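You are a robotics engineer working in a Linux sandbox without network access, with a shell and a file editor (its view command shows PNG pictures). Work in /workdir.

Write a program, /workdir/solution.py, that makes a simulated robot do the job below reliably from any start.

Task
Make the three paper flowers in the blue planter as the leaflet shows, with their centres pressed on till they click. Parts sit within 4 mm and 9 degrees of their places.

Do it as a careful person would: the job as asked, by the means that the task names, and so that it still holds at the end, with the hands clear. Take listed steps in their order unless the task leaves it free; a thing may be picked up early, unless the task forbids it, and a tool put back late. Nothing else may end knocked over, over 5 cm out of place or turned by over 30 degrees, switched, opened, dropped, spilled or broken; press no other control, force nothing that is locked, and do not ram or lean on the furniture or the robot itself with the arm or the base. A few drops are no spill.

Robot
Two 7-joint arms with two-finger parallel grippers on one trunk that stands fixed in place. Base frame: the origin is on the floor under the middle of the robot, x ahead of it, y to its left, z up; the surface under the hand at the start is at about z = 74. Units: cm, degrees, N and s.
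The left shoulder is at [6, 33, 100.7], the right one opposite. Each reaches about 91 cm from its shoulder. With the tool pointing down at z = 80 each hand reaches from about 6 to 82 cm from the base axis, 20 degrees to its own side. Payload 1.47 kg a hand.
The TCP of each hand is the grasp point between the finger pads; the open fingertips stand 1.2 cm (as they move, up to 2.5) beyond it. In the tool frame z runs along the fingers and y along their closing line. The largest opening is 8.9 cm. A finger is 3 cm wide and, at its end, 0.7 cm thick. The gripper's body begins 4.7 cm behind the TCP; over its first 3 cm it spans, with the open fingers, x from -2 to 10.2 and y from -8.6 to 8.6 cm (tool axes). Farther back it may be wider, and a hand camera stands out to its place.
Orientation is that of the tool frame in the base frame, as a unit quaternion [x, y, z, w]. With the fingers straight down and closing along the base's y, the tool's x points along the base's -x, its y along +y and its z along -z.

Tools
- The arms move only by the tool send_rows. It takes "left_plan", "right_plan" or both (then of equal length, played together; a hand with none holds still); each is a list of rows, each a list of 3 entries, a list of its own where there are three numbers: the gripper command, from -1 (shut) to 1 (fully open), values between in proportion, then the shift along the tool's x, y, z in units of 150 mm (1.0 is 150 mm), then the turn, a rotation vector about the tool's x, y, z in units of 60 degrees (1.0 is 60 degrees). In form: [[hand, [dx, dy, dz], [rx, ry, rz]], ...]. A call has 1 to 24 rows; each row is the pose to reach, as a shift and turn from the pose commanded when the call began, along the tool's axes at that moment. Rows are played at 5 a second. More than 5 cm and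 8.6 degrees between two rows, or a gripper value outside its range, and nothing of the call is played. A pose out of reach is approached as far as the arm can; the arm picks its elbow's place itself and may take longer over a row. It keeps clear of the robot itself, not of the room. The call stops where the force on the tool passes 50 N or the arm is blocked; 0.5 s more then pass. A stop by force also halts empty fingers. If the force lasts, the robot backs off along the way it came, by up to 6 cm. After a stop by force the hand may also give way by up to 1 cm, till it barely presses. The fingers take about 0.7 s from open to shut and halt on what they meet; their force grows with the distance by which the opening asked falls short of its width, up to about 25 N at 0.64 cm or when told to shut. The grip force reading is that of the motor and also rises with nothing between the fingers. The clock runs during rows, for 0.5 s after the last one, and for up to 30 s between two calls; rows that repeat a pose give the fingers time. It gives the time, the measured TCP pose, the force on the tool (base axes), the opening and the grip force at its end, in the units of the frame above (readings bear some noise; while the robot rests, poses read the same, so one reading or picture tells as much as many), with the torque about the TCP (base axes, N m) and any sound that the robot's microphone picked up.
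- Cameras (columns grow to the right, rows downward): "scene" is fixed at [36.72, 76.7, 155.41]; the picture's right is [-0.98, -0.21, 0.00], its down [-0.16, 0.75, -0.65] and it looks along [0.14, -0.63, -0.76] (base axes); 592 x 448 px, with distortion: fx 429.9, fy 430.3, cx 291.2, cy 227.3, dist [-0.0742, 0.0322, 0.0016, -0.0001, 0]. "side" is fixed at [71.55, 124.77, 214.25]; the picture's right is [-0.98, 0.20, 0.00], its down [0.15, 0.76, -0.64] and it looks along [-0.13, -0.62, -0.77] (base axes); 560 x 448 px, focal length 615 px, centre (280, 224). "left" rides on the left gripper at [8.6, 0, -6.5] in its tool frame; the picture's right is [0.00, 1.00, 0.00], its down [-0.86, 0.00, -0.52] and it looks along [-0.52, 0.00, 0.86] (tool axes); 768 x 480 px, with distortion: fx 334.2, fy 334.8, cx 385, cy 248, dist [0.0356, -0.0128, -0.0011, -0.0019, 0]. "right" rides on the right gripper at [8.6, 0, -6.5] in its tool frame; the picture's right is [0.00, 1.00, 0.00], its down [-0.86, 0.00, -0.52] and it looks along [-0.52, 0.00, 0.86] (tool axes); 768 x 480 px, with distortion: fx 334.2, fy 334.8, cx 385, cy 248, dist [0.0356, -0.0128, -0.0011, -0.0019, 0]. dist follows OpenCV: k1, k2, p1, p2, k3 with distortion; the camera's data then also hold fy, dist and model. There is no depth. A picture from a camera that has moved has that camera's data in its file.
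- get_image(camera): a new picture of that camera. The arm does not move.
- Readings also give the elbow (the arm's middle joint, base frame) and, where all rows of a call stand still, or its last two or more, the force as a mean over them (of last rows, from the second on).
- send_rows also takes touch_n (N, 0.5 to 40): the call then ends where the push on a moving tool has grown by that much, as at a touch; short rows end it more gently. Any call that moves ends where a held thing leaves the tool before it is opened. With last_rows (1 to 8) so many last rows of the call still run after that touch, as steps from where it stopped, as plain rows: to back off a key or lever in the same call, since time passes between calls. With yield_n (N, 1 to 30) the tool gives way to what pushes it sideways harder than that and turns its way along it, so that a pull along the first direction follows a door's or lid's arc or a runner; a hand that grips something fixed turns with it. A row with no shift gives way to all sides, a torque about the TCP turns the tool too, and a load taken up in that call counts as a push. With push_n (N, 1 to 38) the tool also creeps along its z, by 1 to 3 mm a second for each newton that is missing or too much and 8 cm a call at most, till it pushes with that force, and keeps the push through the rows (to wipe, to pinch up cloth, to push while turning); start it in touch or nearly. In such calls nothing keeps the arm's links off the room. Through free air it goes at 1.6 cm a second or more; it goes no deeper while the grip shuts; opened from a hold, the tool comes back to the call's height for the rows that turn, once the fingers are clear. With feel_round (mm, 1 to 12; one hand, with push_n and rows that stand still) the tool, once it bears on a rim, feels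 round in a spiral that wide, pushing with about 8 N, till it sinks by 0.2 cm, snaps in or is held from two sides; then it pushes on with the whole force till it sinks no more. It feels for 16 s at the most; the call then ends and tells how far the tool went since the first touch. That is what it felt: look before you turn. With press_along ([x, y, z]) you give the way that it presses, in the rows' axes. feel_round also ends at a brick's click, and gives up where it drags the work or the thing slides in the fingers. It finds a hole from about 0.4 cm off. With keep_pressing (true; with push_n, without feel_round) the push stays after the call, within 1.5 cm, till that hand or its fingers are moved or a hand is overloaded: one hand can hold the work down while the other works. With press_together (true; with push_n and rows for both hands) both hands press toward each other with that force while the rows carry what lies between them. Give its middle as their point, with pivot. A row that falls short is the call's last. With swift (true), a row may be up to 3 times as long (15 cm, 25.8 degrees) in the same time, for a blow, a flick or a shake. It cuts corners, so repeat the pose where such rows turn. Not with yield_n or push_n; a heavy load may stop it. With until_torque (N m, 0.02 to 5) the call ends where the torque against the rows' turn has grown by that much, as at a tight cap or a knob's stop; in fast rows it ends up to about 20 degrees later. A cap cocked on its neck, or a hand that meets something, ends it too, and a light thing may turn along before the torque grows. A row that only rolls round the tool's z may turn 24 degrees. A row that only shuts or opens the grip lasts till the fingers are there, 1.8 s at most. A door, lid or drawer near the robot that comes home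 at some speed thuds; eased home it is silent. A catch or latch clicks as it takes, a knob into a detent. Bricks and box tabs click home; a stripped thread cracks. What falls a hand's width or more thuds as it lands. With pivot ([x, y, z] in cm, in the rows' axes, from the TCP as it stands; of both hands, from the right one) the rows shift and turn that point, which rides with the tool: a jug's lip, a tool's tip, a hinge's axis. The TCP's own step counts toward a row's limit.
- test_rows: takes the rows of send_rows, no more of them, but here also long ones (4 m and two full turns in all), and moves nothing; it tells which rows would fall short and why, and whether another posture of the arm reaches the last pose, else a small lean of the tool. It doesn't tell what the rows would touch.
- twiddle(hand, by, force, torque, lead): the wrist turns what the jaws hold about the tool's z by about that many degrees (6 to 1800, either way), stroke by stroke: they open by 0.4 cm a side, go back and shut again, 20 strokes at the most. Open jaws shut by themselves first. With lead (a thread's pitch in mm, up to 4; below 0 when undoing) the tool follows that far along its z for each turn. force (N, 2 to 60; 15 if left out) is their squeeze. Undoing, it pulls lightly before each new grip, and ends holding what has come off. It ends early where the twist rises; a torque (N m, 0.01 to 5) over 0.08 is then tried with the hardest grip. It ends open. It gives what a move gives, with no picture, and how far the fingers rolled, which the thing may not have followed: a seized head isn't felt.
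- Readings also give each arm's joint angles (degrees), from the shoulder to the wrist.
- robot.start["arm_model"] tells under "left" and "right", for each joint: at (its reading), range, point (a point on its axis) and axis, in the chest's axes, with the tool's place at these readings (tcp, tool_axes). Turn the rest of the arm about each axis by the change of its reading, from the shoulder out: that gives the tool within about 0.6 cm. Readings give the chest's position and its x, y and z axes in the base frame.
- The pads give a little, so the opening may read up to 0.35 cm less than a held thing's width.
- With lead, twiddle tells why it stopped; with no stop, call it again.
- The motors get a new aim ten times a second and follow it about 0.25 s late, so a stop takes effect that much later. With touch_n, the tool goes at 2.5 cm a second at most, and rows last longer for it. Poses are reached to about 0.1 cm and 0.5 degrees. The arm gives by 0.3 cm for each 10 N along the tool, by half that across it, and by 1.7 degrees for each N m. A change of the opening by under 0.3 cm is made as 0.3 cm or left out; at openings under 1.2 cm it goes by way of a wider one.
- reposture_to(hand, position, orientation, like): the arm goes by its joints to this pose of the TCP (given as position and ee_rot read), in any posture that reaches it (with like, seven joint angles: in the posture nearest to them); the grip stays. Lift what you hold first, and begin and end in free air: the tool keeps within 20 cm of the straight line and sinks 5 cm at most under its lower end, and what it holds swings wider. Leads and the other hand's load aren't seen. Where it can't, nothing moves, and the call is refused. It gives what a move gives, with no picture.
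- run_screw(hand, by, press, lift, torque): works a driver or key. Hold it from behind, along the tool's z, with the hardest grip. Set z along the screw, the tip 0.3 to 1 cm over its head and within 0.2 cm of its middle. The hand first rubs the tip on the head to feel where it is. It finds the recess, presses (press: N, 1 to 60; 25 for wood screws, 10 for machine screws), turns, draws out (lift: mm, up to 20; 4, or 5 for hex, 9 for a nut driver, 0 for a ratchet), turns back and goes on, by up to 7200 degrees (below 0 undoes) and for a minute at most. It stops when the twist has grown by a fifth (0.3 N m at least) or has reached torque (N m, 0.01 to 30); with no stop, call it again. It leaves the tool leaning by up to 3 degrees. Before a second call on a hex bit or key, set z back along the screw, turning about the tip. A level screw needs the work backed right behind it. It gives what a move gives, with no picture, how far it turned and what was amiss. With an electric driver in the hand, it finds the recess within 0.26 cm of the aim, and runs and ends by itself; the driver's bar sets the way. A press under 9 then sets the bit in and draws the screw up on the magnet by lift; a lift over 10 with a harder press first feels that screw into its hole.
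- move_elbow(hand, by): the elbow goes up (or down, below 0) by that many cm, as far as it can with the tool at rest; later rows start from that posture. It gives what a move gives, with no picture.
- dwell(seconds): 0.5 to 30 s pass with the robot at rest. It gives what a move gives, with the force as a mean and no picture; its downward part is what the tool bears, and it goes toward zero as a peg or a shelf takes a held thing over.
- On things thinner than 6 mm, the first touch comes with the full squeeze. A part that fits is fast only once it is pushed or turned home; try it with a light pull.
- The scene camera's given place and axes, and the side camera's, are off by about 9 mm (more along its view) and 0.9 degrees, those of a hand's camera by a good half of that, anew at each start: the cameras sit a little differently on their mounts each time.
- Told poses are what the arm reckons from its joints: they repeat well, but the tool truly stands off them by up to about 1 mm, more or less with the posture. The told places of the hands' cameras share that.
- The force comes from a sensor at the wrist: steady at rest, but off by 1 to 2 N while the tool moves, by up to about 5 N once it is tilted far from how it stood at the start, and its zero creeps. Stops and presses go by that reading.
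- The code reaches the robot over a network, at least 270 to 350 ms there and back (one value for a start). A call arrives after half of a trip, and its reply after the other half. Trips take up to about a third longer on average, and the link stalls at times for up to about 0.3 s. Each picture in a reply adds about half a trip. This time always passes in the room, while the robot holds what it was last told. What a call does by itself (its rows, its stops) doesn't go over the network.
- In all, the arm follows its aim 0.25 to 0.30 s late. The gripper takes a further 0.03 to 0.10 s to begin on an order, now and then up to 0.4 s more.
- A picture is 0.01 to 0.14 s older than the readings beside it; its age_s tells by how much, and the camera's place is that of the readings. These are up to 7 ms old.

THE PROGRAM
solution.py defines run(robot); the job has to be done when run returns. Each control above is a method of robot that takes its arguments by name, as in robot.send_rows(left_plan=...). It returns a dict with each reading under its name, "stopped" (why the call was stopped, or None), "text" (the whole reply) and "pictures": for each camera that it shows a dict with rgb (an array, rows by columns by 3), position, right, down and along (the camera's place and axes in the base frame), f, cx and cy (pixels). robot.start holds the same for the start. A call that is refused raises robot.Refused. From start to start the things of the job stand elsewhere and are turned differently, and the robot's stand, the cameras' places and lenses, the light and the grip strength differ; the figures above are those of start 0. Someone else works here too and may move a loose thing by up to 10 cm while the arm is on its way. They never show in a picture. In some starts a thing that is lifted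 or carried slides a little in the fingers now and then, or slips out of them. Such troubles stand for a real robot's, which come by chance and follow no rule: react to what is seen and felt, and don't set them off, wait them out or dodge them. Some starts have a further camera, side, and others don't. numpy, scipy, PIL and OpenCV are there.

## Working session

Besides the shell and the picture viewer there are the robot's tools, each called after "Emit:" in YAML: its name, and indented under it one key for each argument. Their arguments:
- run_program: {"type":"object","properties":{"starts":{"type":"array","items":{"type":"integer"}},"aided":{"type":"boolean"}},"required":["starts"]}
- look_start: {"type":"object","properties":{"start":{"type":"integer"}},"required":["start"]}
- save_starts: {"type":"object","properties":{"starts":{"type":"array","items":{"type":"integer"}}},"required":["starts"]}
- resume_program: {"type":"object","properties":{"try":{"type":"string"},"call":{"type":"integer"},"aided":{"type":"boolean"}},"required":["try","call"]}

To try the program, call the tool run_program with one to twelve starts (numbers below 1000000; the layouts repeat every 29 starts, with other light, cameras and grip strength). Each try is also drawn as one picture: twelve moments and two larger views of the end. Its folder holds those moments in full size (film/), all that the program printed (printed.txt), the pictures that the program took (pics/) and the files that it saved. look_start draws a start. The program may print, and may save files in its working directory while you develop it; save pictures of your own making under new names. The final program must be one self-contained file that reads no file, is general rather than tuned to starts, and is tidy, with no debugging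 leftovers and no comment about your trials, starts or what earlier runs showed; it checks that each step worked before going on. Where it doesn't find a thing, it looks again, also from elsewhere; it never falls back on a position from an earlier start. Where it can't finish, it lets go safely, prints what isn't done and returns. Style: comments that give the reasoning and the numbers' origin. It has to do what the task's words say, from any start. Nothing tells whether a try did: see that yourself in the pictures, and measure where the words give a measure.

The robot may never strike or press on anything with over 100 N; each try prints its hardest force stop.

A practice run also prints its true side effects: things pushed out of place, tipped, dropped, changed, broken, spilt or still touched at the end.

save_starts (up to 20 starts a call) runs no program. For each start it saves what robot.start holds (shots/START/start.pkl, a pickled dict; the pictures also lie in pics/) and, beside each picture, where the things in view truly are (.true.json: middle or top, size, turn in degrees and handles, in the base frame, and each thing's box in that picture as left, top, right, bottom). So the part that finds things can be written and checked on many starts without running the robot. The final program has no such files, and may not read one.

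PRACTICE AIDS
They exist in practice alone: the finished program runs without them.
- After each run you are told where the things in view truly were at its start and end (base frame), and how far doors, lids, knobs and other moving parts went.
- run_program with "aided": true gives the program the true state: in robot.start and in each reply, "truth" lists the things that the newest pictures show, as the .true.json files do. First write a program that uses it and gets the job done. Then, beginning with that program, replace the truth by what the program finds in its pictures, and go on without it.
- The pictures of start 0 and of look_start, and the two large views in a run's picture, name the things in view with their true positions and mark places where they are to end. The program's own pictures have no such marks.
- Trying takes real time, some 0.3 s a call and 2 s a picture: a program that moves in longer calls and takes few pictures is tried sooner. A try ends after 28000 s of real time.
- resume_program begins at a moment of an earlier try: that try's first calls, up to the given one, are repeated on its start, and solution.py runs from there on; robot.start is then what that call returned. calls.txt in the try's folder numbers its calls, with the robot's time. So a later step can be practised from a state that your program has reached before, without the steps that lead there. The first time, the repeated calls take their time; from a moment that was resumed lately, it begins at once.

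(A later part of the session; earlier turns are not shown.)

```bash
cd /workdir/w; cat src/f_bench.py
```

```text
# ---------------------------------------------------------------- the table and what is on it

KIT = {(SHORT, "green"): 2, (TALL, "green"): 1, (LEAF, "green"): 3, (LARGE, "pink"): 2, (LARGE, "purple"): 1,
       (SMALL, "white"): 2, (SMALL, "orange"): 1, (CENTRE, "yellow"): 3}

# How far a thing may be from where it is expected: along its x, y, z, and about them.
ROUGH = np.array([1, 1, 1, 25, 25, 25.0])
LOOSE = np.array([0.5, 0.5, 0.3, 5, 5, 10.0])
STANDING = np.array([0.5, 0.5, 0.05, 0.5, 0.5, 1.0])
LEVEL = np.array([0.7, 0.7, 0.5, 0.1, 0.1, 10.0])
MISFIT = 0.3   # right poses leave a tenth or so of the silhouette unexplained, wrong ones over a third


def aimed(point, axes, sight):
    """The tool pose with these axes that has a point at this place in its camera's frame."""
    return frame(point - axes @ apply(CAMERA_IN_TOOL, sight), axes)


class Bench:
    """What is known of the table, and the means to look at it."""

    def __init__(self, robot):
        readings = dict(robot.start)
        self.arms = [Arm(robot, name, readings) for name in ("right", "left")]
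        self.planter = Thing(PLANTER, "pale blue", np.eye(4))
        self.things = []
        self.surveyed = False
        self.slips = 0
        # Until the table has been seen, the hands stay higher than a stem in its socket.
        self.room = grid(np.arange(48, 100, 3.0), np.arange(-70, 70, 3.0), [TABLE + 19]).reshape(-1, 3)

    def other(self, arm):
        return self.arms[arm is self.arms[0]]

    def home(self, arm):
        """High in front of its own shoulder, out of the other arm's way."""
        return frame((arm.shoulder[0] + 26, arm.shoulder[1] + 2 * arm.side, TABLE + 28), leaning(180, 0))

    def cloud(self, arm, without=(), parked=True):
        """Everything that this arm must not touch, with the other arm at home or where it is now."""
        other = self.other(arm)
        return np.vstack([self.room, arm_cloud(other, other.solve(self.home(other)) if parked else other.joints)]
                         + [thing.cloud for thing in self.things if thing is not arm.load and thing not in without])

    def forget(self, thing):
        self.things.remove(thing)

    def dropped(self, arm):
        """Whether the load is gone: the fingers are told to shut, and do so only then."""
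        if arm.load is None or arm.gap > 0.25:
            return False
        print(f"The {arm.load} slipped from the fingers.")
        self.forget(arm.load)
        self.slips += 1
        arm.load = None
        return True

    def check_grip(self, arm):
        if self.dropped(arm):
            raise Trouble("the hand is empty")

    def park(self, arm):
        """Take an arm home, with less room than usual rather than not at all."""
        if norm(arm.pose - self.home(arm)) > 1:
            cloud = self.cloud(arm, parked=False)
            if not any(Route(arm, cloud, margin).follow(self.home(arm)) for margin in (ROOMY, ROOMY / 2)):
                raise Trouble(f"no way home for the {arm.name} arm")

    def reach(self, arm, goal):
        """Bring an arm to a pose, by way of its home if need be; False if there is no way."""
        self.park(self.other(arm))
        route, home = Route(arm, self.cloud(arm)), self.home(arm)
        there = route.follow(goal)
        if not there and route.plan(goal, (home, arm.solve(home))):
            self.park(arm)
            there = route.follow(goal)
        self.check_grip(arm)
        return there

    def travel(self, arm, goal):
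        if not self.reach(arm, goal):
            raise Trouble(f"no free way for the {arm.name} arm")

    def look(self, arm):
        """Take a picture for the work in hand. If it shows wood where the planter's top should be, nothing
        near the planter is safe to do. The beige band on its sides rules out a test of the whole box."""
        view = arm.look()
        top = apply(self.planter.pose, grid(np.arange(-11.5, 12), np.linspace(-2.2, 2.2, 6), [PLANTER.height])[:, :, 0])
        wood = view.bare * view.unhidden(self.hiders(self.planter, view))
        if view.sample(wood, view.project(top), cv2.INTER_NEAREST).mean() > 0.07:
            self.follow_planter(arm)
            raise Trouble("the planter is not where it was")
        return view

    def visit(self, arm, choices):
        """For each list of poses, take a picture from the first one that the arm can get to."""
        route, views = Route(arm, self.cloud(arm)), []
        for poses in choices:
            if any(route.roomy(pose, ROOMY) and self.reach(arm, pose) for pose in poses):
                views.append(arm.look())
        return views

    def far_side(self, arm, point):
        """The yaw that puts the camera on the side away from the shoulder, the middle of the wrist's range."""
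        return heading(point - arm.shoulder) + 180

    def overview(self, arm, shift=0):
        """Pictures straight down from 38 cm, each 85 cm wide, over this arm's half of the table.
        The last is from home: it shows the near edge, which the fingers hide in the others."""
        points = [np.array([x + shift, (y + shift) * arm.side, TABLE + 27])
                  for x, y in ((48, 8), (72, 14), (70, 38), (54, 46), (46, 30))]
        return self.visit(arm, [[frame(point + lift * UP, leaning(self.far_side(arm, point), pitch))
                                 for lift in (0, 4) for pitch in (-35, -25, -45)] for point in points] + [[self.home(arm)]])

    def circle_planter(self, arm):
        """Seven pictures of the planter's holes, with the hand turned in as different ways as it can be."""
        route, top = Route(arm, self.cloud(arm)), self.hole(0)
        poses = []
        for turn, pitch in itertools.product(range(-135, 136, 15), (-55, -30, -5)):
            axes = leaning(self.far_side(arm, top) + turn, pitch)
            choices = (aimed(top, axes, (0, -0.2 * distance, distance)) for distance in (27, 31, 35, 39))
            poses += [(turn, pose) for pose in itertools.islice((p for p in choices if route.roomy(p, ROOMY)), 1)]
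        chosen = poses[:1]
        while len(chosen) < min(7, len(poses)):
            chosen.append(max(poses, key=lambda new: min(norm(new[1][:3, :3] - old[:3, :3]) for _, old in chosen)))
        return self.visit(arm, [[pose] for _, pose in sorted(chosen, key=lambda choice: choice[0])])

    def shown(self, thing, view):
        """The share of a thing that is in a view and hidden by nothing known."""
        pixels = view.project(apply(thing.pose, thing.kind.marks))
        return view.sample(view.unhidden(self.hiders(thing, view)), pixels[None]).mean()

    def viewpoints(self, arm, thing, axes):
        """Two tool poses with these axes from which a thing shows well from different sides; or none.
        They are 17 cm from it if there is room, as from there the least of it is hidden."""
        route, marks = Route(arm, self.cloud(arm)), apply(thing.pose, thing.kind.marks)
        options, slant = [], 0.55 if thing.kind in STEMS else 0.38   # from straight above, a stem shows little
        for distance in (17, 20, 24, 28, 33):
            for sight in circle(slant * distance, distance, 12):
                pose = aimed(marks.mean(0), axes, sight)
                shown = self.shown(thing, arm.view.imagined(pose))
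                if shown > 0.6 and route.roomy(pose, 1.3):
                    options.append((shown - 0.02 * distance, sight / distance, pose))
            if sum(worth > 0.9 - 0.02 * distance for worth, *_ in options) > 4:
                break
        pairs = [(a[0] + b[0] + min(norm(a[1] - b[1]), 0.7), a[2], b[2])
                 for a, b in itertools.combinations(options, 2) if norm(a[1] - b[1]) > 0.3]
        return max(pairs, key=lambda pair: pair[0], default=())[1:]

    def sightings(self, arm, thing, axes):
        """Pairs of pictures of a thing from above, each from other places. The first is taken by this arm, with
        the hand turned as it will be for the work, if that can be done: the errors of that posture then cancel."""
        yaw = heading(axes[:, 1]) - 90
        turns = (0, 35, -35, 70, -70, 120, -120, 180)
        for arm, pitches in itertools.product((arm, self.other(arm)), ((-35, -15), (-55, 5))):
            for turn, pitch in itertools.product(turns, pitches):
                poses = sorted(self.viewpoints(arm, thing, leaning(yaw + turn, pitch)), key=lambda pose: norm(pose - arm.pose))
                views = [self.look(arm) for pose in poses if self.reach(arm, pose)]
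                if len(views) == 2:
                    yield views
        raise Trouble(f"no place from which to look at the {thing}")

    def stereo(self, arm, thing, axes):
        return next(self.sightings(arm, thing, axes))

    def hole(self, along):
        return apply(self.planter.pose, (along, 0, PLANTER.height))

    def measure_table_colour(self, arm, views):
        points = grid(np.arange(30, 75.0), np.arange(-45, 45.0), [TABLE])[:, :, 0]
        tones = np.vstack([chroma(view.sample(view.rgb, view.project(points)))
                           [view.sample(view.unhidden(), view.project(points)) > 0] for view in views])
        middle = np.median(tones, axis=0)
        table = (norm(tones[:, :2] - middle[:2], axis=1) < 0.15) & (np.abs(tones[:, 2] - middle[2] + 0.2) < 0.4)
        arm.table_colour = np.median(tones[table], axis=0) * np.float32([1, 1, 1, 0])

    def calibrate(self, arm, views):
        """Bundle adjustment of the camera's mount and the planter's place on the holes seen from all round."""
        # The camera's told place in the tool may lie some millimetres ahead of the nominal one, along its view.
        # That part of the gap between the two told poses turns with the hand; the rest of it does not.
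        terms = np.vstack([np.column_stack([view.told[:3, 2], np.eye(3)]) for view in views])
        gaps = np.concatenate([(view.told @ inverse(CAMERA_IN_TOOL) - view.told_tool)[:3, 3] for view in views])
        arm.camera_in_tool = CAMERA_IN_TOOL @ frame(UP * max(0, np.linalg.lstsq(terms, gaps, rcond=None)[0][0]))
        for _ in range(2):   # the second pass finds the holes that the first, rough mount missed
            found = [(view, along, find_hole(view, self.hole(along))) for view in views for along in HOLES]
            found = [(view, along, view.project(point)) for view, along, point in found if point is not None]
            if len(found) < 10:
                return False
            before = self.planter.pose

            def residual(values):
                arm.mount = frame(values[:3], rotation(values[3:6]))
                arm.offset = UP * values[6]
                self.planter.pose = before @ frame((*values[7:9], 0)) @ spin(values[9])
                misses = [view.project(self.hole(along)) - pixel for view, along, pixel in found]
                return np.concatenate([*misses, values[:6] * 0.4])   # the mount is off by some 6 mm and 0.6 degrees

            result = least_squares(residual, np.zeros(10), loss="soft_l1", f_scale=0.5)
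            misses = residual(result.x)[:-6]
        arm.trust(arm.look())
        return np.percentile(np.abs(misses), 85) < 0.8

    def hiders(self, thing, view):
        """The shapes (kind, pose) that may stand before a thing in a view, or be mistaken for it."""
        return [(other.shape, view.tool @ view.hold if other is view.load else other.pose)
                for other in self.things if other is not thing
                and (other is view.load or other.colour == thing.colour
                     or other.top > thing.top + 0.4 and thing is not view.load)]

    def patches(self, thing, views, margin=0.6, cell=0.06):
        return [Patch(view, thing.shape, thing.colour, thing.pose, self.hiders(thing, view), margin, cell)
                for view in views]

    def best_patches(self, thing, views, count=4, **options):
        """The cut-outs of the views that show the thing wholly and from near."""
        patches = self.patches(thing, [view for view in views if view.frames(thing.middle)], **options)
        worth = []
        for patch in patches:
            drawn = patch.draw(thing.pose)
            weight = patch.weight + patch.hub
            seen = (patch.seen * weight * cv2.dilate(drawn, disc(0.6 / patch.cell))).sum()
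            shown = min((drawn * weight).sum(), 1.3 * seen) / (drawn.sum() + 1) * patch.view.frames(thing.cloud).mean()
            worth.append(shown ** 3 / norm(patch.view.camera[:3, 3] - thing.middle) * (shown > 0.4))
        return [patches[i] for i in np.argsort(worth)[::-1][:count] if worth[i] > 0]

    def make_out(self, thing, views):
        """Find how a roughly placed part lies: flat, askew on some edge, on its side or upside down."""
        kind = thing.kind
        patches = self.best_patches(thing, views, margin=1.6, cell=0.1)
        if len(patches) < 2:
            return False
        middle = frame(thing.middle, thing.pose[:3, :3] if kind in STEMS else rotation(UP * heading(thing.pose[:, 0])))
        ways = [(turn, LEVEL if kind is CENTRE else ROUGH) for turn in ((0, 0, 0), (180, 0, 0))]
        if kind is CENTRE:   # its outline tells too little of a tilt, so it is only tried in the ways it can rest
            ways += [(turn_of(spin(yaw)[:3, :3] @ rotation([90, 0, 0])), LEVEL * [1, 1, 1, 1, 1, 3]) for yaw in range(0, 360, 60)]
        elif kind not in STEMS:
            ways += [(turn, ROUGH) for turn in [(25, 0, 0), (-25, 0, 0), (0, 25, 0), (0, -25, 0)]
                     + [(90, 0, 0), (-90, 0, 0)] * (kind is LEAF)]
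        fits = [fit(patches, kind, middle @ frame(axes=rotation(turn)) @ frame(-kind.middle), spread, joint=middle)
                for turn, spread in ways]
        # Most parts stand upright, so another way of lying has to fit clearly better.
        thing.pose = min(fits, key=lambda found: found[1] * (1 if found[0][2, 2] > 0.7 else 1.15))[0]
        return self.locate(thing, [patch.view for patch in patches])

    def refine(self, thing, views, spread, joint=None):
        """Fit a thing to these views; if it is not there, leave it as it was and return False."""
        before = thing.pose
        for margin, cell in ((1.5, 0.12), (0.6, 0.06)):
            patches = self.patches(thing, views, margin, cell)
            thing.pose = fit(patches, thing.kind, before, spread, thing.pose, joint)[0]
        thing.misfit = misfit(patches, thing.pose)
        if thing.misfit > MISFIT:
            thing.pose = before
        return thing.misfit <= MISFIT

    def locate(self, thing, views):
        """Refine the pose of a part that rests on the table, or of a stem that stands on its board."""
        spread = LEVEL if thing.kind is CENTRE else STANDING if thing.sunk else LOOSE
        return self.refine(thing, views, spread, frame(thing.middle)) and not (thing.sunk and abs(thing.pose[2, 3] - TABLE - BOARD) > 1)

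    def place_planter(self, pose):
        """Set the planter level on the table at this pose, with its flowers."""
        change = frame((*pose[:2, 3], TABLE)) @ spin(heading(pose[:, 0])) @ inverse(self.planter.pose)
        for thing in [self.planter] + [thing for thing in self.things if thing.flower is not None]:
            thing.pose = rigid(change @ thing.pose)

    def find_planter(self, views):
        """Place the planter roughly. Only blue and wood have a vote, as flowers may stand over it. The robot's
        base and the tin are bluish too, so it must be well on the table and, once known, not far from where it was."""
        votes = Map(views, TABLE + PLANTER.height).votes
        blue, wood = votes[NAMES.index("blue")], votes[NAMES.index("wood")]
        for pose in Map.matches(blue / (blue + wood + 0.1), PLANTER, 0.3, 15):
            if pose[0, 3] > 28 and not (self.things and norm((pose - self.planter.pose)[:3, 3]) > 20):
                self.place_planter(pose @ spin(180 * (pose[:, 0] @ self.planter.pose[:, 0] < 0)))
                return True
        return False

    def follow_planter(self, arm):
        """See whether the planter has been moved, by the outline of its top."""
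        before, views = self.planter.pose, self.circle_planter(arm)
        found = self.find_planter(views + self.overview(arm))
        for _ in range(2):   # the flowers that mask it are better placed the second time
            top = Thing(PLANTER.above(PLANTER.height), "blue", self.planter.pose)
            found = found and self.refine(top, views, STANDING * [2, 2, 1, 0.1, 0.1, 5])
            self.place_planter(top.pose)
        if found and np.abs(apply(self.planter.pose, PLANTER.points) - apply(before, PLANTER.points)).max() > 0.3:
            print("The planter has been moved.")
            return True
        self.place_planter(before)
        return False

    def shapes(self, level=TABLE):
        """The known things that could hide a part on this level, or be mistaken for it. Above the
        table, what the part may be lying on is left out, unless it has the colour that is sought."""
        sought = {colour for kind, colour in KIT if self.missing(kind, colour)}
        return [(thing.shape, thing.pose) for thing in self.things if all(thing is not arm.load for arm in self.arms)
                and (level < TABLE + 3 or thing.top > level + 1 or thing.colour in sought)]

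    def find_stems(self, views):
        """Standing stems are the thin columns that are green at every height."""
        green = np.mean([Map(views, TABLE + z, self.shapes()).share("green") for z in (4.5, 6.5, 8.5, 10.5)], axis=0)
        options = []
        for pose in Map.matches(green, Kind("shaft", [circle(0.45, 0)]), 0.4, 5):
            stem = Thing(TALL, "green", shifted(pose, UP * BOARD))
            stem.sunk = SOCKET_HEIGHT
            patches = self.best_patches(stem, views, 6, margin=1.0, cell=0.1)
            fits = []
            for kind in STEMS if len(patches) > 1 else ():
                for patch in patches:
                    patch.shape = kind.above(stem.sunk)
                fits.append((*fit(patches, kind, stem.pose, STANDING), kind))
            options += [(cost / sum(found[1] for found in fits), stem, kind, fitted, patches) for fitted, cost, kind in fits]
        # The stem whose length is plainest gets its name first; a doubtful one takes the name that is left.
        for doubt, stem, kind, fitted, patches in sorted(options, key=lambda option: option[0]):
            if doubt < 0.6 and stem not in self.things and self.missing(kind, "green"):
                stem.kind, stem.pose = kind, fitted
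                if self.locate(stem, [patch.view for patch in patches]):
                    self.things += [stem, Thing(SOCKET, "wood", frame(stem.pose[:3, 3]))]

    def find_fallen_stems(self, views):
        """A stem that lies or leans is a rod of green in space; its collar tells which end is the foot."""
        heights = TABLE + np.arange(0.6, 10, 0.6)
        maps = (Map(views, z, self.shapes(z)) for z in heights)
        blobs, count = ndimage.label([(level.share("green") > 0.7) & (level.count > 1) for level in maps], np.ones((3, 3, 3)))
        for label in np.argsort(-np.bincount(blobs.ravel())[1:])[:3] + 1:
            layer, i, j = np.nonzero(blobs == label)
            points = np.column_stack([Map.XY[i, j], heights[layer]])
            axis = np.linalg.svd(points - points.mean(0), full_matrices=False)[2][0]
            along = (points - points.mean(0)) @ axis
            middle = points.mean(0) + axis * (along.min() + along.max()) / 2
            for kind in sorted(STEMS, key=lambda kind: abs(kind.height - TIP - np.ptp(along))):
                stem = Thing(kind, "green", frame(middle, tipped(axis)) @ frame(-kind.middle))
                if np.ptp(along) > 5 and self.missing(kind, "green") and self.make_out(stem, views):
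                    self.things.append(stem)
                    break

    def missing(self, kind, colour):
        return KIT[kind, colour] - sum(thing.kind is kind and thing.colour == colour for thing in self.things)

    def find_flat_parts(self, views, floor, ground):
        """Match the parts' top views on one level. ground marks the cells that a part may lie among."""
        level = Map(views, floor + 0.8, self.shapes(floor + 0.8))
        for kind, colour in KIT:
            if kind in STEMS or not self.missing(kind, colour):
                continue
            for pose in Map.matches(level.share(colour), kind, 0.25, self.missing(kind, colour) + 3):
                around = np.abs(norm(Map.XY - pose[:2, 3], axis=-1) - kind.span - 1.5) < 1
                thing = Thing(kind, colour, shifted(pose, UP * (floor - TABLE)))
                if self.missing(kind, colour) and ground[around].mean() > 0.5 and self.make_out(thing, views):
                    self.things.append(thing)

    def find_parts(self, views):
        """Add the parts that these views show and that are not yet known."""
        if any(self.missing(kind, "green") for kind in STEMS):
            self.find_stems(views)
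        # A part lies on wood or by the planter, unlike the flowers printed on the leaflet.
        near_planter = Map.footprint(PLANTER, self.planter.pose, 5.0)
        self.find_flat_parts(views, TABLE + BOARD / 2, Map.bare(views, TABLE + BOARD / 2) | near_planter)
        # One that was dropped may also lie on the planter, on its leaves or on its petals.
        for floor in np.arange(self.planter.top + 0.5, max(thing.top for thing in self.things) + 1, 2.0):
            if any(self.missing(*part) for part in KIT):
                self.find_flat_parts(views, floor, near_planter)
        if any(self.missing(kind, "green") for kind in STEMS):
            self.find_fallen_stems(views)

    def map_room(self, views):
        """Carve away the space through which some view saw the table. What remains, and is no part
        of the job, is furniture or wall: the leaflet, the tin, the basket, and whatever they hide."""
        levels = np.arange(0.5, 30, 2.5)
        solid = np.array([~Map.bare(views, TABLE + z) for z in levels])
        for thing in self.things:
            solid[0] &= ~Map.footprint(thing.kind, thing.pose, 3.0 if thing is self.planter else 1.5)
        solid[0] = ndimage.binary_opening(solid[0], disc(1.5 / Map.CELL)) & (Map.XY[..., 0] > 33)
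        solid[0] = ndimage.binary_closing(np.pad(solid[0], 9, "edge"), disc(2 / Map.CELL))[9:-9, 9:-9]
        columns = np.cumprod(solid, axis=0)[:, ::5, ::5] > 0
        columns = np.concatenate([columns[:1], columns, *[columns[-1:]] * 12])   # walls go on upwards
        skin = columns & ~ndimage.binary_erosion(columns, border_value=1)
        layer, i, j = np.nonzero(skin)
        self.room = np.column_stack([Map.XY[::5, ::5][i, j], TABLE + levels[0] + 2.5 * layer])

    def survey(self, shift):
        """Look over the table, calibrate both cameras, and find the parts and the furniture."""
        self.things, places = [], []
        views = [view for arm in self.arms for view in [arm.view] + self.overview(arm, shift)]
        for arm in self.arms:
            self.measure_table_colour(arm, [view for view in views if view.arm is arm])
        if not self.find_planter(views):
            raise Trouble("the planter is not in sight")
        for arm in self.arms[::-1]:
            views += self.circle_planter(arm)
            if not self.calibrate(arm, [view for view in views if view.arm is arm]):
                raise Trouble(f"the {arm.name} camera does not show the planter's holes")
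            places.append(self.planter.pose)
        # Each arm stands off its told place by a millimetre or two, yet both must agree at the planter.
        miss, second = (places[0] - places[1])[:3, 3], self.arms[0]
        if norm(miss) > 0.7:
            raise Trouble("the planter has been moved")
        second.offset = second.offset + miss
        second.trust(second.view)
        self.planter.pose = places[0]
        self.things = [self.planter]
        self.find_parts(views)
        for arm in self.arms:
            if any(self.missing(*part) for part in KIT):
                views += self.overview(arm, 5 - shift)
                self.find_parts(views)
        self.map_room(views)
        self.surveyed = True

    def search(self, kind, colour):
        """Look over the table for a part whose place is not known, from somewhere else each time."""
        views = []
        for shift, arm in itertools.product((0, None, 5, -5), self.arms[::-1] if kind in (*STEMS, LARGE) else self.arms):
            if not self.missing(kind, colour):
                return
            views += self.circle_planter(arm) if shift is None else self.overview(arm, shift)
            self.find_parts(views)
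```

```bash
cd /workdir/w; cat src/g_grasp.py
```

```text
# ---------------------------------------------------------------- grasps

# The leaflet's steps, each with the parts for the holes in the order of HOLES.
STEPS = [[(SHORT, "green"), (SHORT, "green"), (TALL, "green")], [(LEAF, "green")] * 3,
         [(LARGE, "pink"), (LARGE, "pink"), (LARGE, "purple")],
         [(SMALL, "white"), (SMALL, "white"), (SMALL, "orange")], [(CENTRE, "yellow")] * 3]
# In the leaflet the leaves point 35 degrees left of the planter's length, and one petal of each ring along it.
YAW = {LEAF: 35.0}
# Where the hubs come to rest, over the top of the green shaft.
STACK = {LARGE: 0.0, SMALL: 1.15, CENTRE: 2.5}
# The pads' corners go this far over a hub's foot: as low as the petals let them.
PINCH = {LEAF: 0.35, LARGE: 0.5, SMALL: 0.65, CENTRE: 0.35}
STEM_GRIP = 4.4          # below the tip, so that the pads bear on the shaft
PITCHES = (-58, 32)      # on the table, beyond these the hand's back or its camera would touch
SNUG = 0.9               # the least clearance for slow, straight moves
ASKEW = 10.0             # a part tilted by more is laid flat before it is mounted

# berth is the tool's axes at the flower, or None if the part is only to be laid down again.
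Grasp = collections.namedtuple("Grasp", "cost arm yaw pitch berth")


def opening_for(kind):
    """Petals rise outwards, so the fingers get deepest on a ring if they only just pass its hub."""
    return 2 * kind.radius + (0.6 if kind.folds else 1.9 if kind in STEMS else 1.1)


def hover(kind):
    """How high over its way in a part is brought before it is looked at. A stem may have slid 4 cm on the way."""
    return 4.5 if kind in STEMS else 2.5


def waist(kind):
    """The point of a part's axis that is held."""
    return UP * (kind.height - STEM_GRIP if kind in STEMS else 0.8)


def grasp_pose(thing, yaw, pitch):
    """A standing stem is held with the middle of the pads, all else with their lowest corners."""
    kind, axes = thing.kind, leaning(yaw, pitch)
    point = apply(thing.pose, waist(kind))
    if kind in STEMS and thing.tilt < 45:
        return frame(point - axes @ (0, 0, 0.6), axes)
    floor = max(apply(thing.pose, kind.points)[:, 2].min(), TABLE)
    if thing.tilt < 45:
        corner = 1.3 * np.clip(lean(inverse(frame(axes=axes)) @ thing.pose) / 20, -1, 1)
        pose = frame(apply(thing.pose, UP * PINCH[kind]) - axes @ (corner, 0, 2.5), axes)
        return shifted(pose, UP * max(0, floor + 0.22 - apply(pose, [(-1.5, 0, 2.5), (1.5, 0, 2.5)])[:, 2].min()))
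    # A part that is to be turned over is held as far from the corner as the table allows, or else the other
    # corner would stand out below it afterwards. For that, only the top 6 mm of an upturned hub are held.
    point = apply(thing.pose, UP * 0.58) if thing.tilt > 135 else point + 0.2 * axes[:, 2]
    corner = max(-0.4, 1.5 - (point[2] - floor - 0.12) / max(np.sin(np.radians(abs(pitch))), 0.1))
    return frame(point - axes @ (corner * np.sign(pitch), 0, 2.5), axes)


def squared(kind, hold):
    """A part's pose in the tool once the jaws have centred it and set its axis square to them."""
    axis = hold[:3, 2]
    about = np.cross(axis, axis * [1, 0, 1])
    axes = rotation(about / (norm(about) + 1e-9) * angle_between(axis, axis * [1, 0, 1])) @ hold[:3, :3]
    return frame(apply(hold, waist(kind)) * [1, 0, 1] - axes @ waist(kind), axes)


def lean(hold):
    """The pitch of the hand at which the part in it is upright."""
    return -np.degrees(np.arctan2(hold[0, 2], -hold[2, 2]))


def resting_pitch(kind, hold):
    """The pitch at which to set a part down, and how far that leaves it from upright. A part that is
    let go within 35 degrees of upright falls on its foot; else it is turned as far as the hand can."""
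    if kind in STEMS:   # it would not stay standing, so it is laid flat
        return np.clip(lean(hold) - 90 * np.sign(lean(hold)), *PITCHES), 45
    left = lean(hold) - np.clip(lean(hold), *PITCHES)
    if kind is CENTRE and 35 < abs(left) < 85:   # from there it would tumble over, but on its side it stays put
        left = 85 * np.sign(left)
    return lean(hold) - left, abs(left)


def awkwardness(thing, pose, pitch):
    """How badly a grasp suits the part's shape; None if it cannot work."""
    kind, closing = thing.kind, pose[:3, 1] @ thing.pose[:3, :3]
    skew = np.degrees(np.arcsin(min(abs(closing[2]), 1)))
    if skew > 20:
        return None
    cost = skew / 6 + 3 * sum(abs(pose[:3, 1] @ failed[:, 1]) > 0.9 for failed in thing.failed)
    if kind in (LEAF, SMALL):   # between two petals the fingers get deeper
        cost += (1 + np.cos(np.radians(kind.folds * heading(closing)))) * (1.2 if kind is LEAF else 0.5)
    best = -22 if kind in STEMS else -37 * (thing.tilt < 45)
    return cost + abs((lean(inverse(pose) @ thing.pose) if thing.tilt < 45 else pitch / 3) - best) / 12


class Planner(Bench):
    """Chooses the arm and the hand's turn for taking a part and for putting it in its place."""

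    def flower(self, along):
        """What is mounted over a hole, from the stem up."""
        return sorted((thing for thing in self.things if thing.flower == along), key=lambda thing: thing.pose[2, 3])

    def seat(self, kind, along):
        """The pose of a part in the finished flower, if the stem stands upright."""
        stem = STEPS[0][HOLES.index(along)][0]
        height = 0 if kind in STEMS else COLLAR if kind is LEAF else stem.height - TIP + STACK[kind]
        return self.planter.pose @ frame((along, 0, PLANTER.height - HOLE_DEPTH + height)) @ spin(YAW.get(kind, 0))

    def way_in(self, kind, along):
        """How far a part goes down from where it enters to its seat."""
        stem = STEPS[0][HOLES.index(along)][0]
        return HOLE_DEPTH if kind in STEMS else self.seat(stem, along)[2, 3] + stem.height - self.seat(kind, along)[2, 3]

    def strain(self, arm, poses, gap, cloud, mate=None, load=None, least=SNUG):
        """The cost of working at these poses, which grows as room, reach and the wrist's turn run out."""
        room, elbow = 3.0, BENT
        for pose in poses:
            joints = arm.solve(pose)
            if joints is None:
                return np.inf
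            room, elbow = min(room, clearance(arm, pose, joints, gap, cloud, mate, load)), min(elbow, joints[3])
            if room < least:
                return np.inf
        return 1.5 * (3 - room) + (joints[6] / 110) ** 2 + BENT - elbow

    def berths(self, arm, thing, hold, along):
        """The ways (cost, the part's pose) in which an arm can put the part that it holds so on its seat."""
        kind, mates = thing.kind, [mate for mate in self.flower(along) if mate is not thing]
        cloud = self.cloud(arm, [thing, *mates] + [self.planter] * (kind in STEMS))
        mate = np.vstack([mate.cloud for mate in mates] + [self.planter.cloud])
        for turn in np.arange(0, 360, 360 / (kind.folds or 18)):
            seat = self.seat(kind, along) @ spin(turn)
            poses = [shifted(seat, UP * rise) @ inverse(hold) for rise in np.linspace(0, self.way_in(kind, along) + hover(kind) + 0.5, 3)]
            cost = self.strain(arm, poses, opening_for(kind), cloud, mate, (kind, hold))
            if cost < np.inf:
                yield cost, seat

    def mates(self, thing):
        """The points of a part, and of the flower that it is on."""
        return np.vstack([mate.cloud for mate in (self.flower(thing.flower) if thing.flower is not None else [thing])])

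    def headroom(self, thing, pose):
        """How far the tool must rise from a grasp for its fingertips to pass 3 cm over the part or its flower."""
        return self.mates(thing)[:, 2].max() + 3.0 - apply(pose, (0, 0, 2.5))[2]

    def grasps(self, thing, arms=None, least=SNUG):
        """The grasps (cost, arm, yaw, pitch) that leave this much room and have a way out, cheapest first."""
        kind, found, routes = thing.kind, [], {}
        pitches = ((PITCHES[0], -45, -30, 0, 15, PITCHES[1]) if thing.tilt > 45
                   else (-30, -20, -8) if kind in STEMS else (-55, -46, -38, -25, -8, 15))
        floor = thing.cloud[:, 2].min()
        for arm in arms or self.arms:
            cloud = self.cloud(arm, self.flower(thing.flower) if thing.flower is not None else [thing])
            routes[arm] = Route(arm, cloud)
            under = (cloud[:, 2] < floor + 0.6) & (floor > TABLE + 3)   # the pads may touch what a dropped part lies on
            cloud, mate = cloud[~under], np.vstack([self.mates(thing), cloud[under]])
            for yaw, pitch in itertools.product(range(0, 360, 15 if least >= SNUG else 5), pitches):
                pose = grasp_pose(thing, yaw, pitch)
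                cost = awkwardness(thing, pose, pitch)
                if cost is not None:
                    over = shifted(pose, UP * self.headroom(thing, pose))
                    cost += self.strain(arm, [pose, over], opening_for(kind), cloud, mate, least=least)
                    found += [(cost, arm, yaw, pitch, over)] * bool(cost < np.inf)
        for *grasp, over in sorted(found, key=lambda grasp: grasp[0]):
            if routes[grasp[1]].leads_out(over):
                yield grasp

    def cramped(self, thing):
        """Whether a loose part lies so near the planter that the flowers will be in the way of taking it."""
        if thing.kind in STEMS or norm(self.planter.cloud[:, :2] - thing.middle[:2], axis=1).min() > 12:
            return False
        now = self.things
        self.things = [other for other in now if other.kind not in STEMS]
        self.things += [Thing(kind, colour, self.seat(kind, along)) for step in STEPS[:3] for along, (kind, colour) in zip(HOLES, step)]
        cramped = next(self.grasps(thing, least=1.6), None) is None
        self.things = now
        return cramped

    def ready(self, thing):
        """Whether a part lies so that it can be held well enough for mounting."""
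        if thing.kind is CENTRE:   # one that is askew shows it by resting neither on the table nor on a board
            return thing.tilt < ASKEW and abs(abs(thing.pose[2, 3] - TABLE - BOARD / 2) - BOARD / 2) < 0.22
        return thing.kind in STEMS or thing.tilt < ASKEW

    def choose(self, thing, along, arms=None, least=SNUG):
        """The best grasp: one in which the part can go to its seat, or else one in which it can be laid down
        better; or None. As a last resort it may be with either arm, in finer turns and with half the room."""
        best, detour = Grasp(np.inf, None, 0, 0, None), 8.0
        for cost, arm, yaw, pitch in self.grasps(thing, arms, least):
            if cost >= best.cost:
                break
            hold = squared(thing.kind, inverse(grasp_pose(thing, yaw, pitch)) @ thing.pose)
            options = [(detour + resting_pitch(thing.kind, hold)[1] / 3, None)] * (not thing.sunk)
            if along is not None and self.ready(thing) and (thing.kind in STEMS or -50 < lean(hold) < -20):
                options += [(more, (seat @ inverse(hold))[:3, :3]) for more, seat in self.berths(arm, thing, hold, along)]
            for more, berth in options:
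                if cost + more < best.cost:
                    best = Grasp(cost + more, arm, yaw, pitch, berth)
        if best.arm is None and (arms or least == SNUG):
            return self.choose(thing, along, None, SNUG if arms else SNUG / 2)
        return best if best.arm else None

    def obstacle(self, thing):
        """A loose neighbour that can be taken, and without which this part could be taken too; or None."""
        now = self.things
        for other in now:
            if other is not thing and other.kind.bore and other.flower is None \
                    and norm(other.middle - thing.middle) < other.kind.span + thing.kind.height / 2 + 6:
                self.things = [rest for rest in now if rest is not other]
                helps = next(self.grasps(thing), None)
                self.things = now
                if helps and self.choose(other, None):
                    return other
        return None

    def dragging(self, thing):
        """The arm, and its shut fingertips' way for drawing a part into the open: clear of it, just over it,
        on it, and at the end of the stroke. The hand may lean to any side, so as to reach in under the flowers."""
        top = apply(thing.pose, waist(thing.kind))
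        top[2] += thing.kind.radius if 45 < thing.tilt < 135 else thing.kind.height / 2
        others = np.vstack([self.room] + [other.cloud for other in self.things if other is not thing])
        others = others[others[:, 2] < top[2] + 5, :2]
        outwards = sorted(circle(1, 0, 12), key=lambda way: -sum(
            min(norm(others - (top + way * far)[:2], axis=1).min(), 9) for far in (1.5, 3, 4.5)))[:3]
        clouds, options = {arm: self.cloud(arm, [thing]) for arm in self.arms}, []
        for arm, yaw, pitch, roll in itertools.product(self.arms, range(0, 360, 10), (15, 0, -15, -35), (0, 33, -33, 48, -48)):
            axes = leaning(yaw, pitch) @ rotation([roll, 0, 0])
            tip = -np.sign(np.round(axes[2], 3)) * (1.3, 0.6, 0) + UP * fingertip(0)   # the end that is lowest
            pose = frame(top + 0.2 * outwards[0] - axes @ tip, axes)
            if (joints := arm.solve(pose)) is not None:
                options.append((clearance(arm, pose, joints, 0, clouds[arm]) - max(0, BENT - joints[3]) / 30, arm, pose))
        options = sorted(options, key=lambda option: -option[0])[:20]
        for far, (room, arm, pose), way in itertools.product((4.0, 2.0), options, outwards):
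            shifts = (far / 2 * way + 2 * UP, 0.7 * UP, 0, far * way)
            poses = [shifted(pose, shift) for shift in shifts]
            if self.strain(arm, poses, 0, clouds[arm], least=np.clip(0.7 * room, 0.25, SNUG)) < np.inf \
                    and Route(arm, clouds[arm]).leads_out(poses[0]):
                return arm, poses
        raise Trouble(f"no way to get at the {thing}")

    def clearing(self, arm):
        """The tool pose at which to lay the load down: on the bare strip of table before the boards,
        which both arms reach from all sides, and as far from other things as may be."""
        thing, hold = arm.load, arm.hold
        pitch = resting_pitch(thing.kind, hold)[0]
        ends = np.vstack([apply(hold, thing.kind.points), corners(*finger_boxes(arm.gap)[0])])
        body = np.vstack([corners(*box) for box in HAND])   # if this would touch first, the load is let go a little higher
        cloud, options = self.cloud(arm), []
        for spot in grid([35.0, 38.0], np.arange(-24, 25, 4.0), [TABLE]).reshape(-1, 3):
            free = norm(cloud[cloud[:, 2] < TABLE + 20, :2] - spot[:2], axis=1).min()
            for yaw in range(0, 360, 30) if free > max(thing.kind.span, thing.kind.height / 3) + 2 else ():
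                axes = leaning(yaw, pitch)
                pose = frame(spot - axes @ apply(hold, thing.kind.middle) * [1, 1, 0] - (ends @ axes[2]).min() * UP, axes)
                pose[2, 3] = max(pose[2, 3], TABLE + BOARD + 1.0 - (body @ axes[2]).min())
                cost = self.strain(arm, [pose, shifted(pose, 6 * UP)], opening_for(thing.kind), cloud, load=(thing.kind, hold))
                if thing.kind in STEMS:   # with its tip towards this arm's side, the same arm can take it to stand it up
                    cost += 6 * (1 - arm.side * (axes @ hold[:3, 2])[1])
                options.append((cost + max(0, 14 - free) + abs(spot[1]) / 15 + norm(spot - thing.middle) / 20, pose))
        cost, pose = min(options, key=lambda option: option[0], default=(np.inf, None))
        if cost == np.inf:
            raise Trouble(f"no room to lay down the {thing}")
        return pose
```

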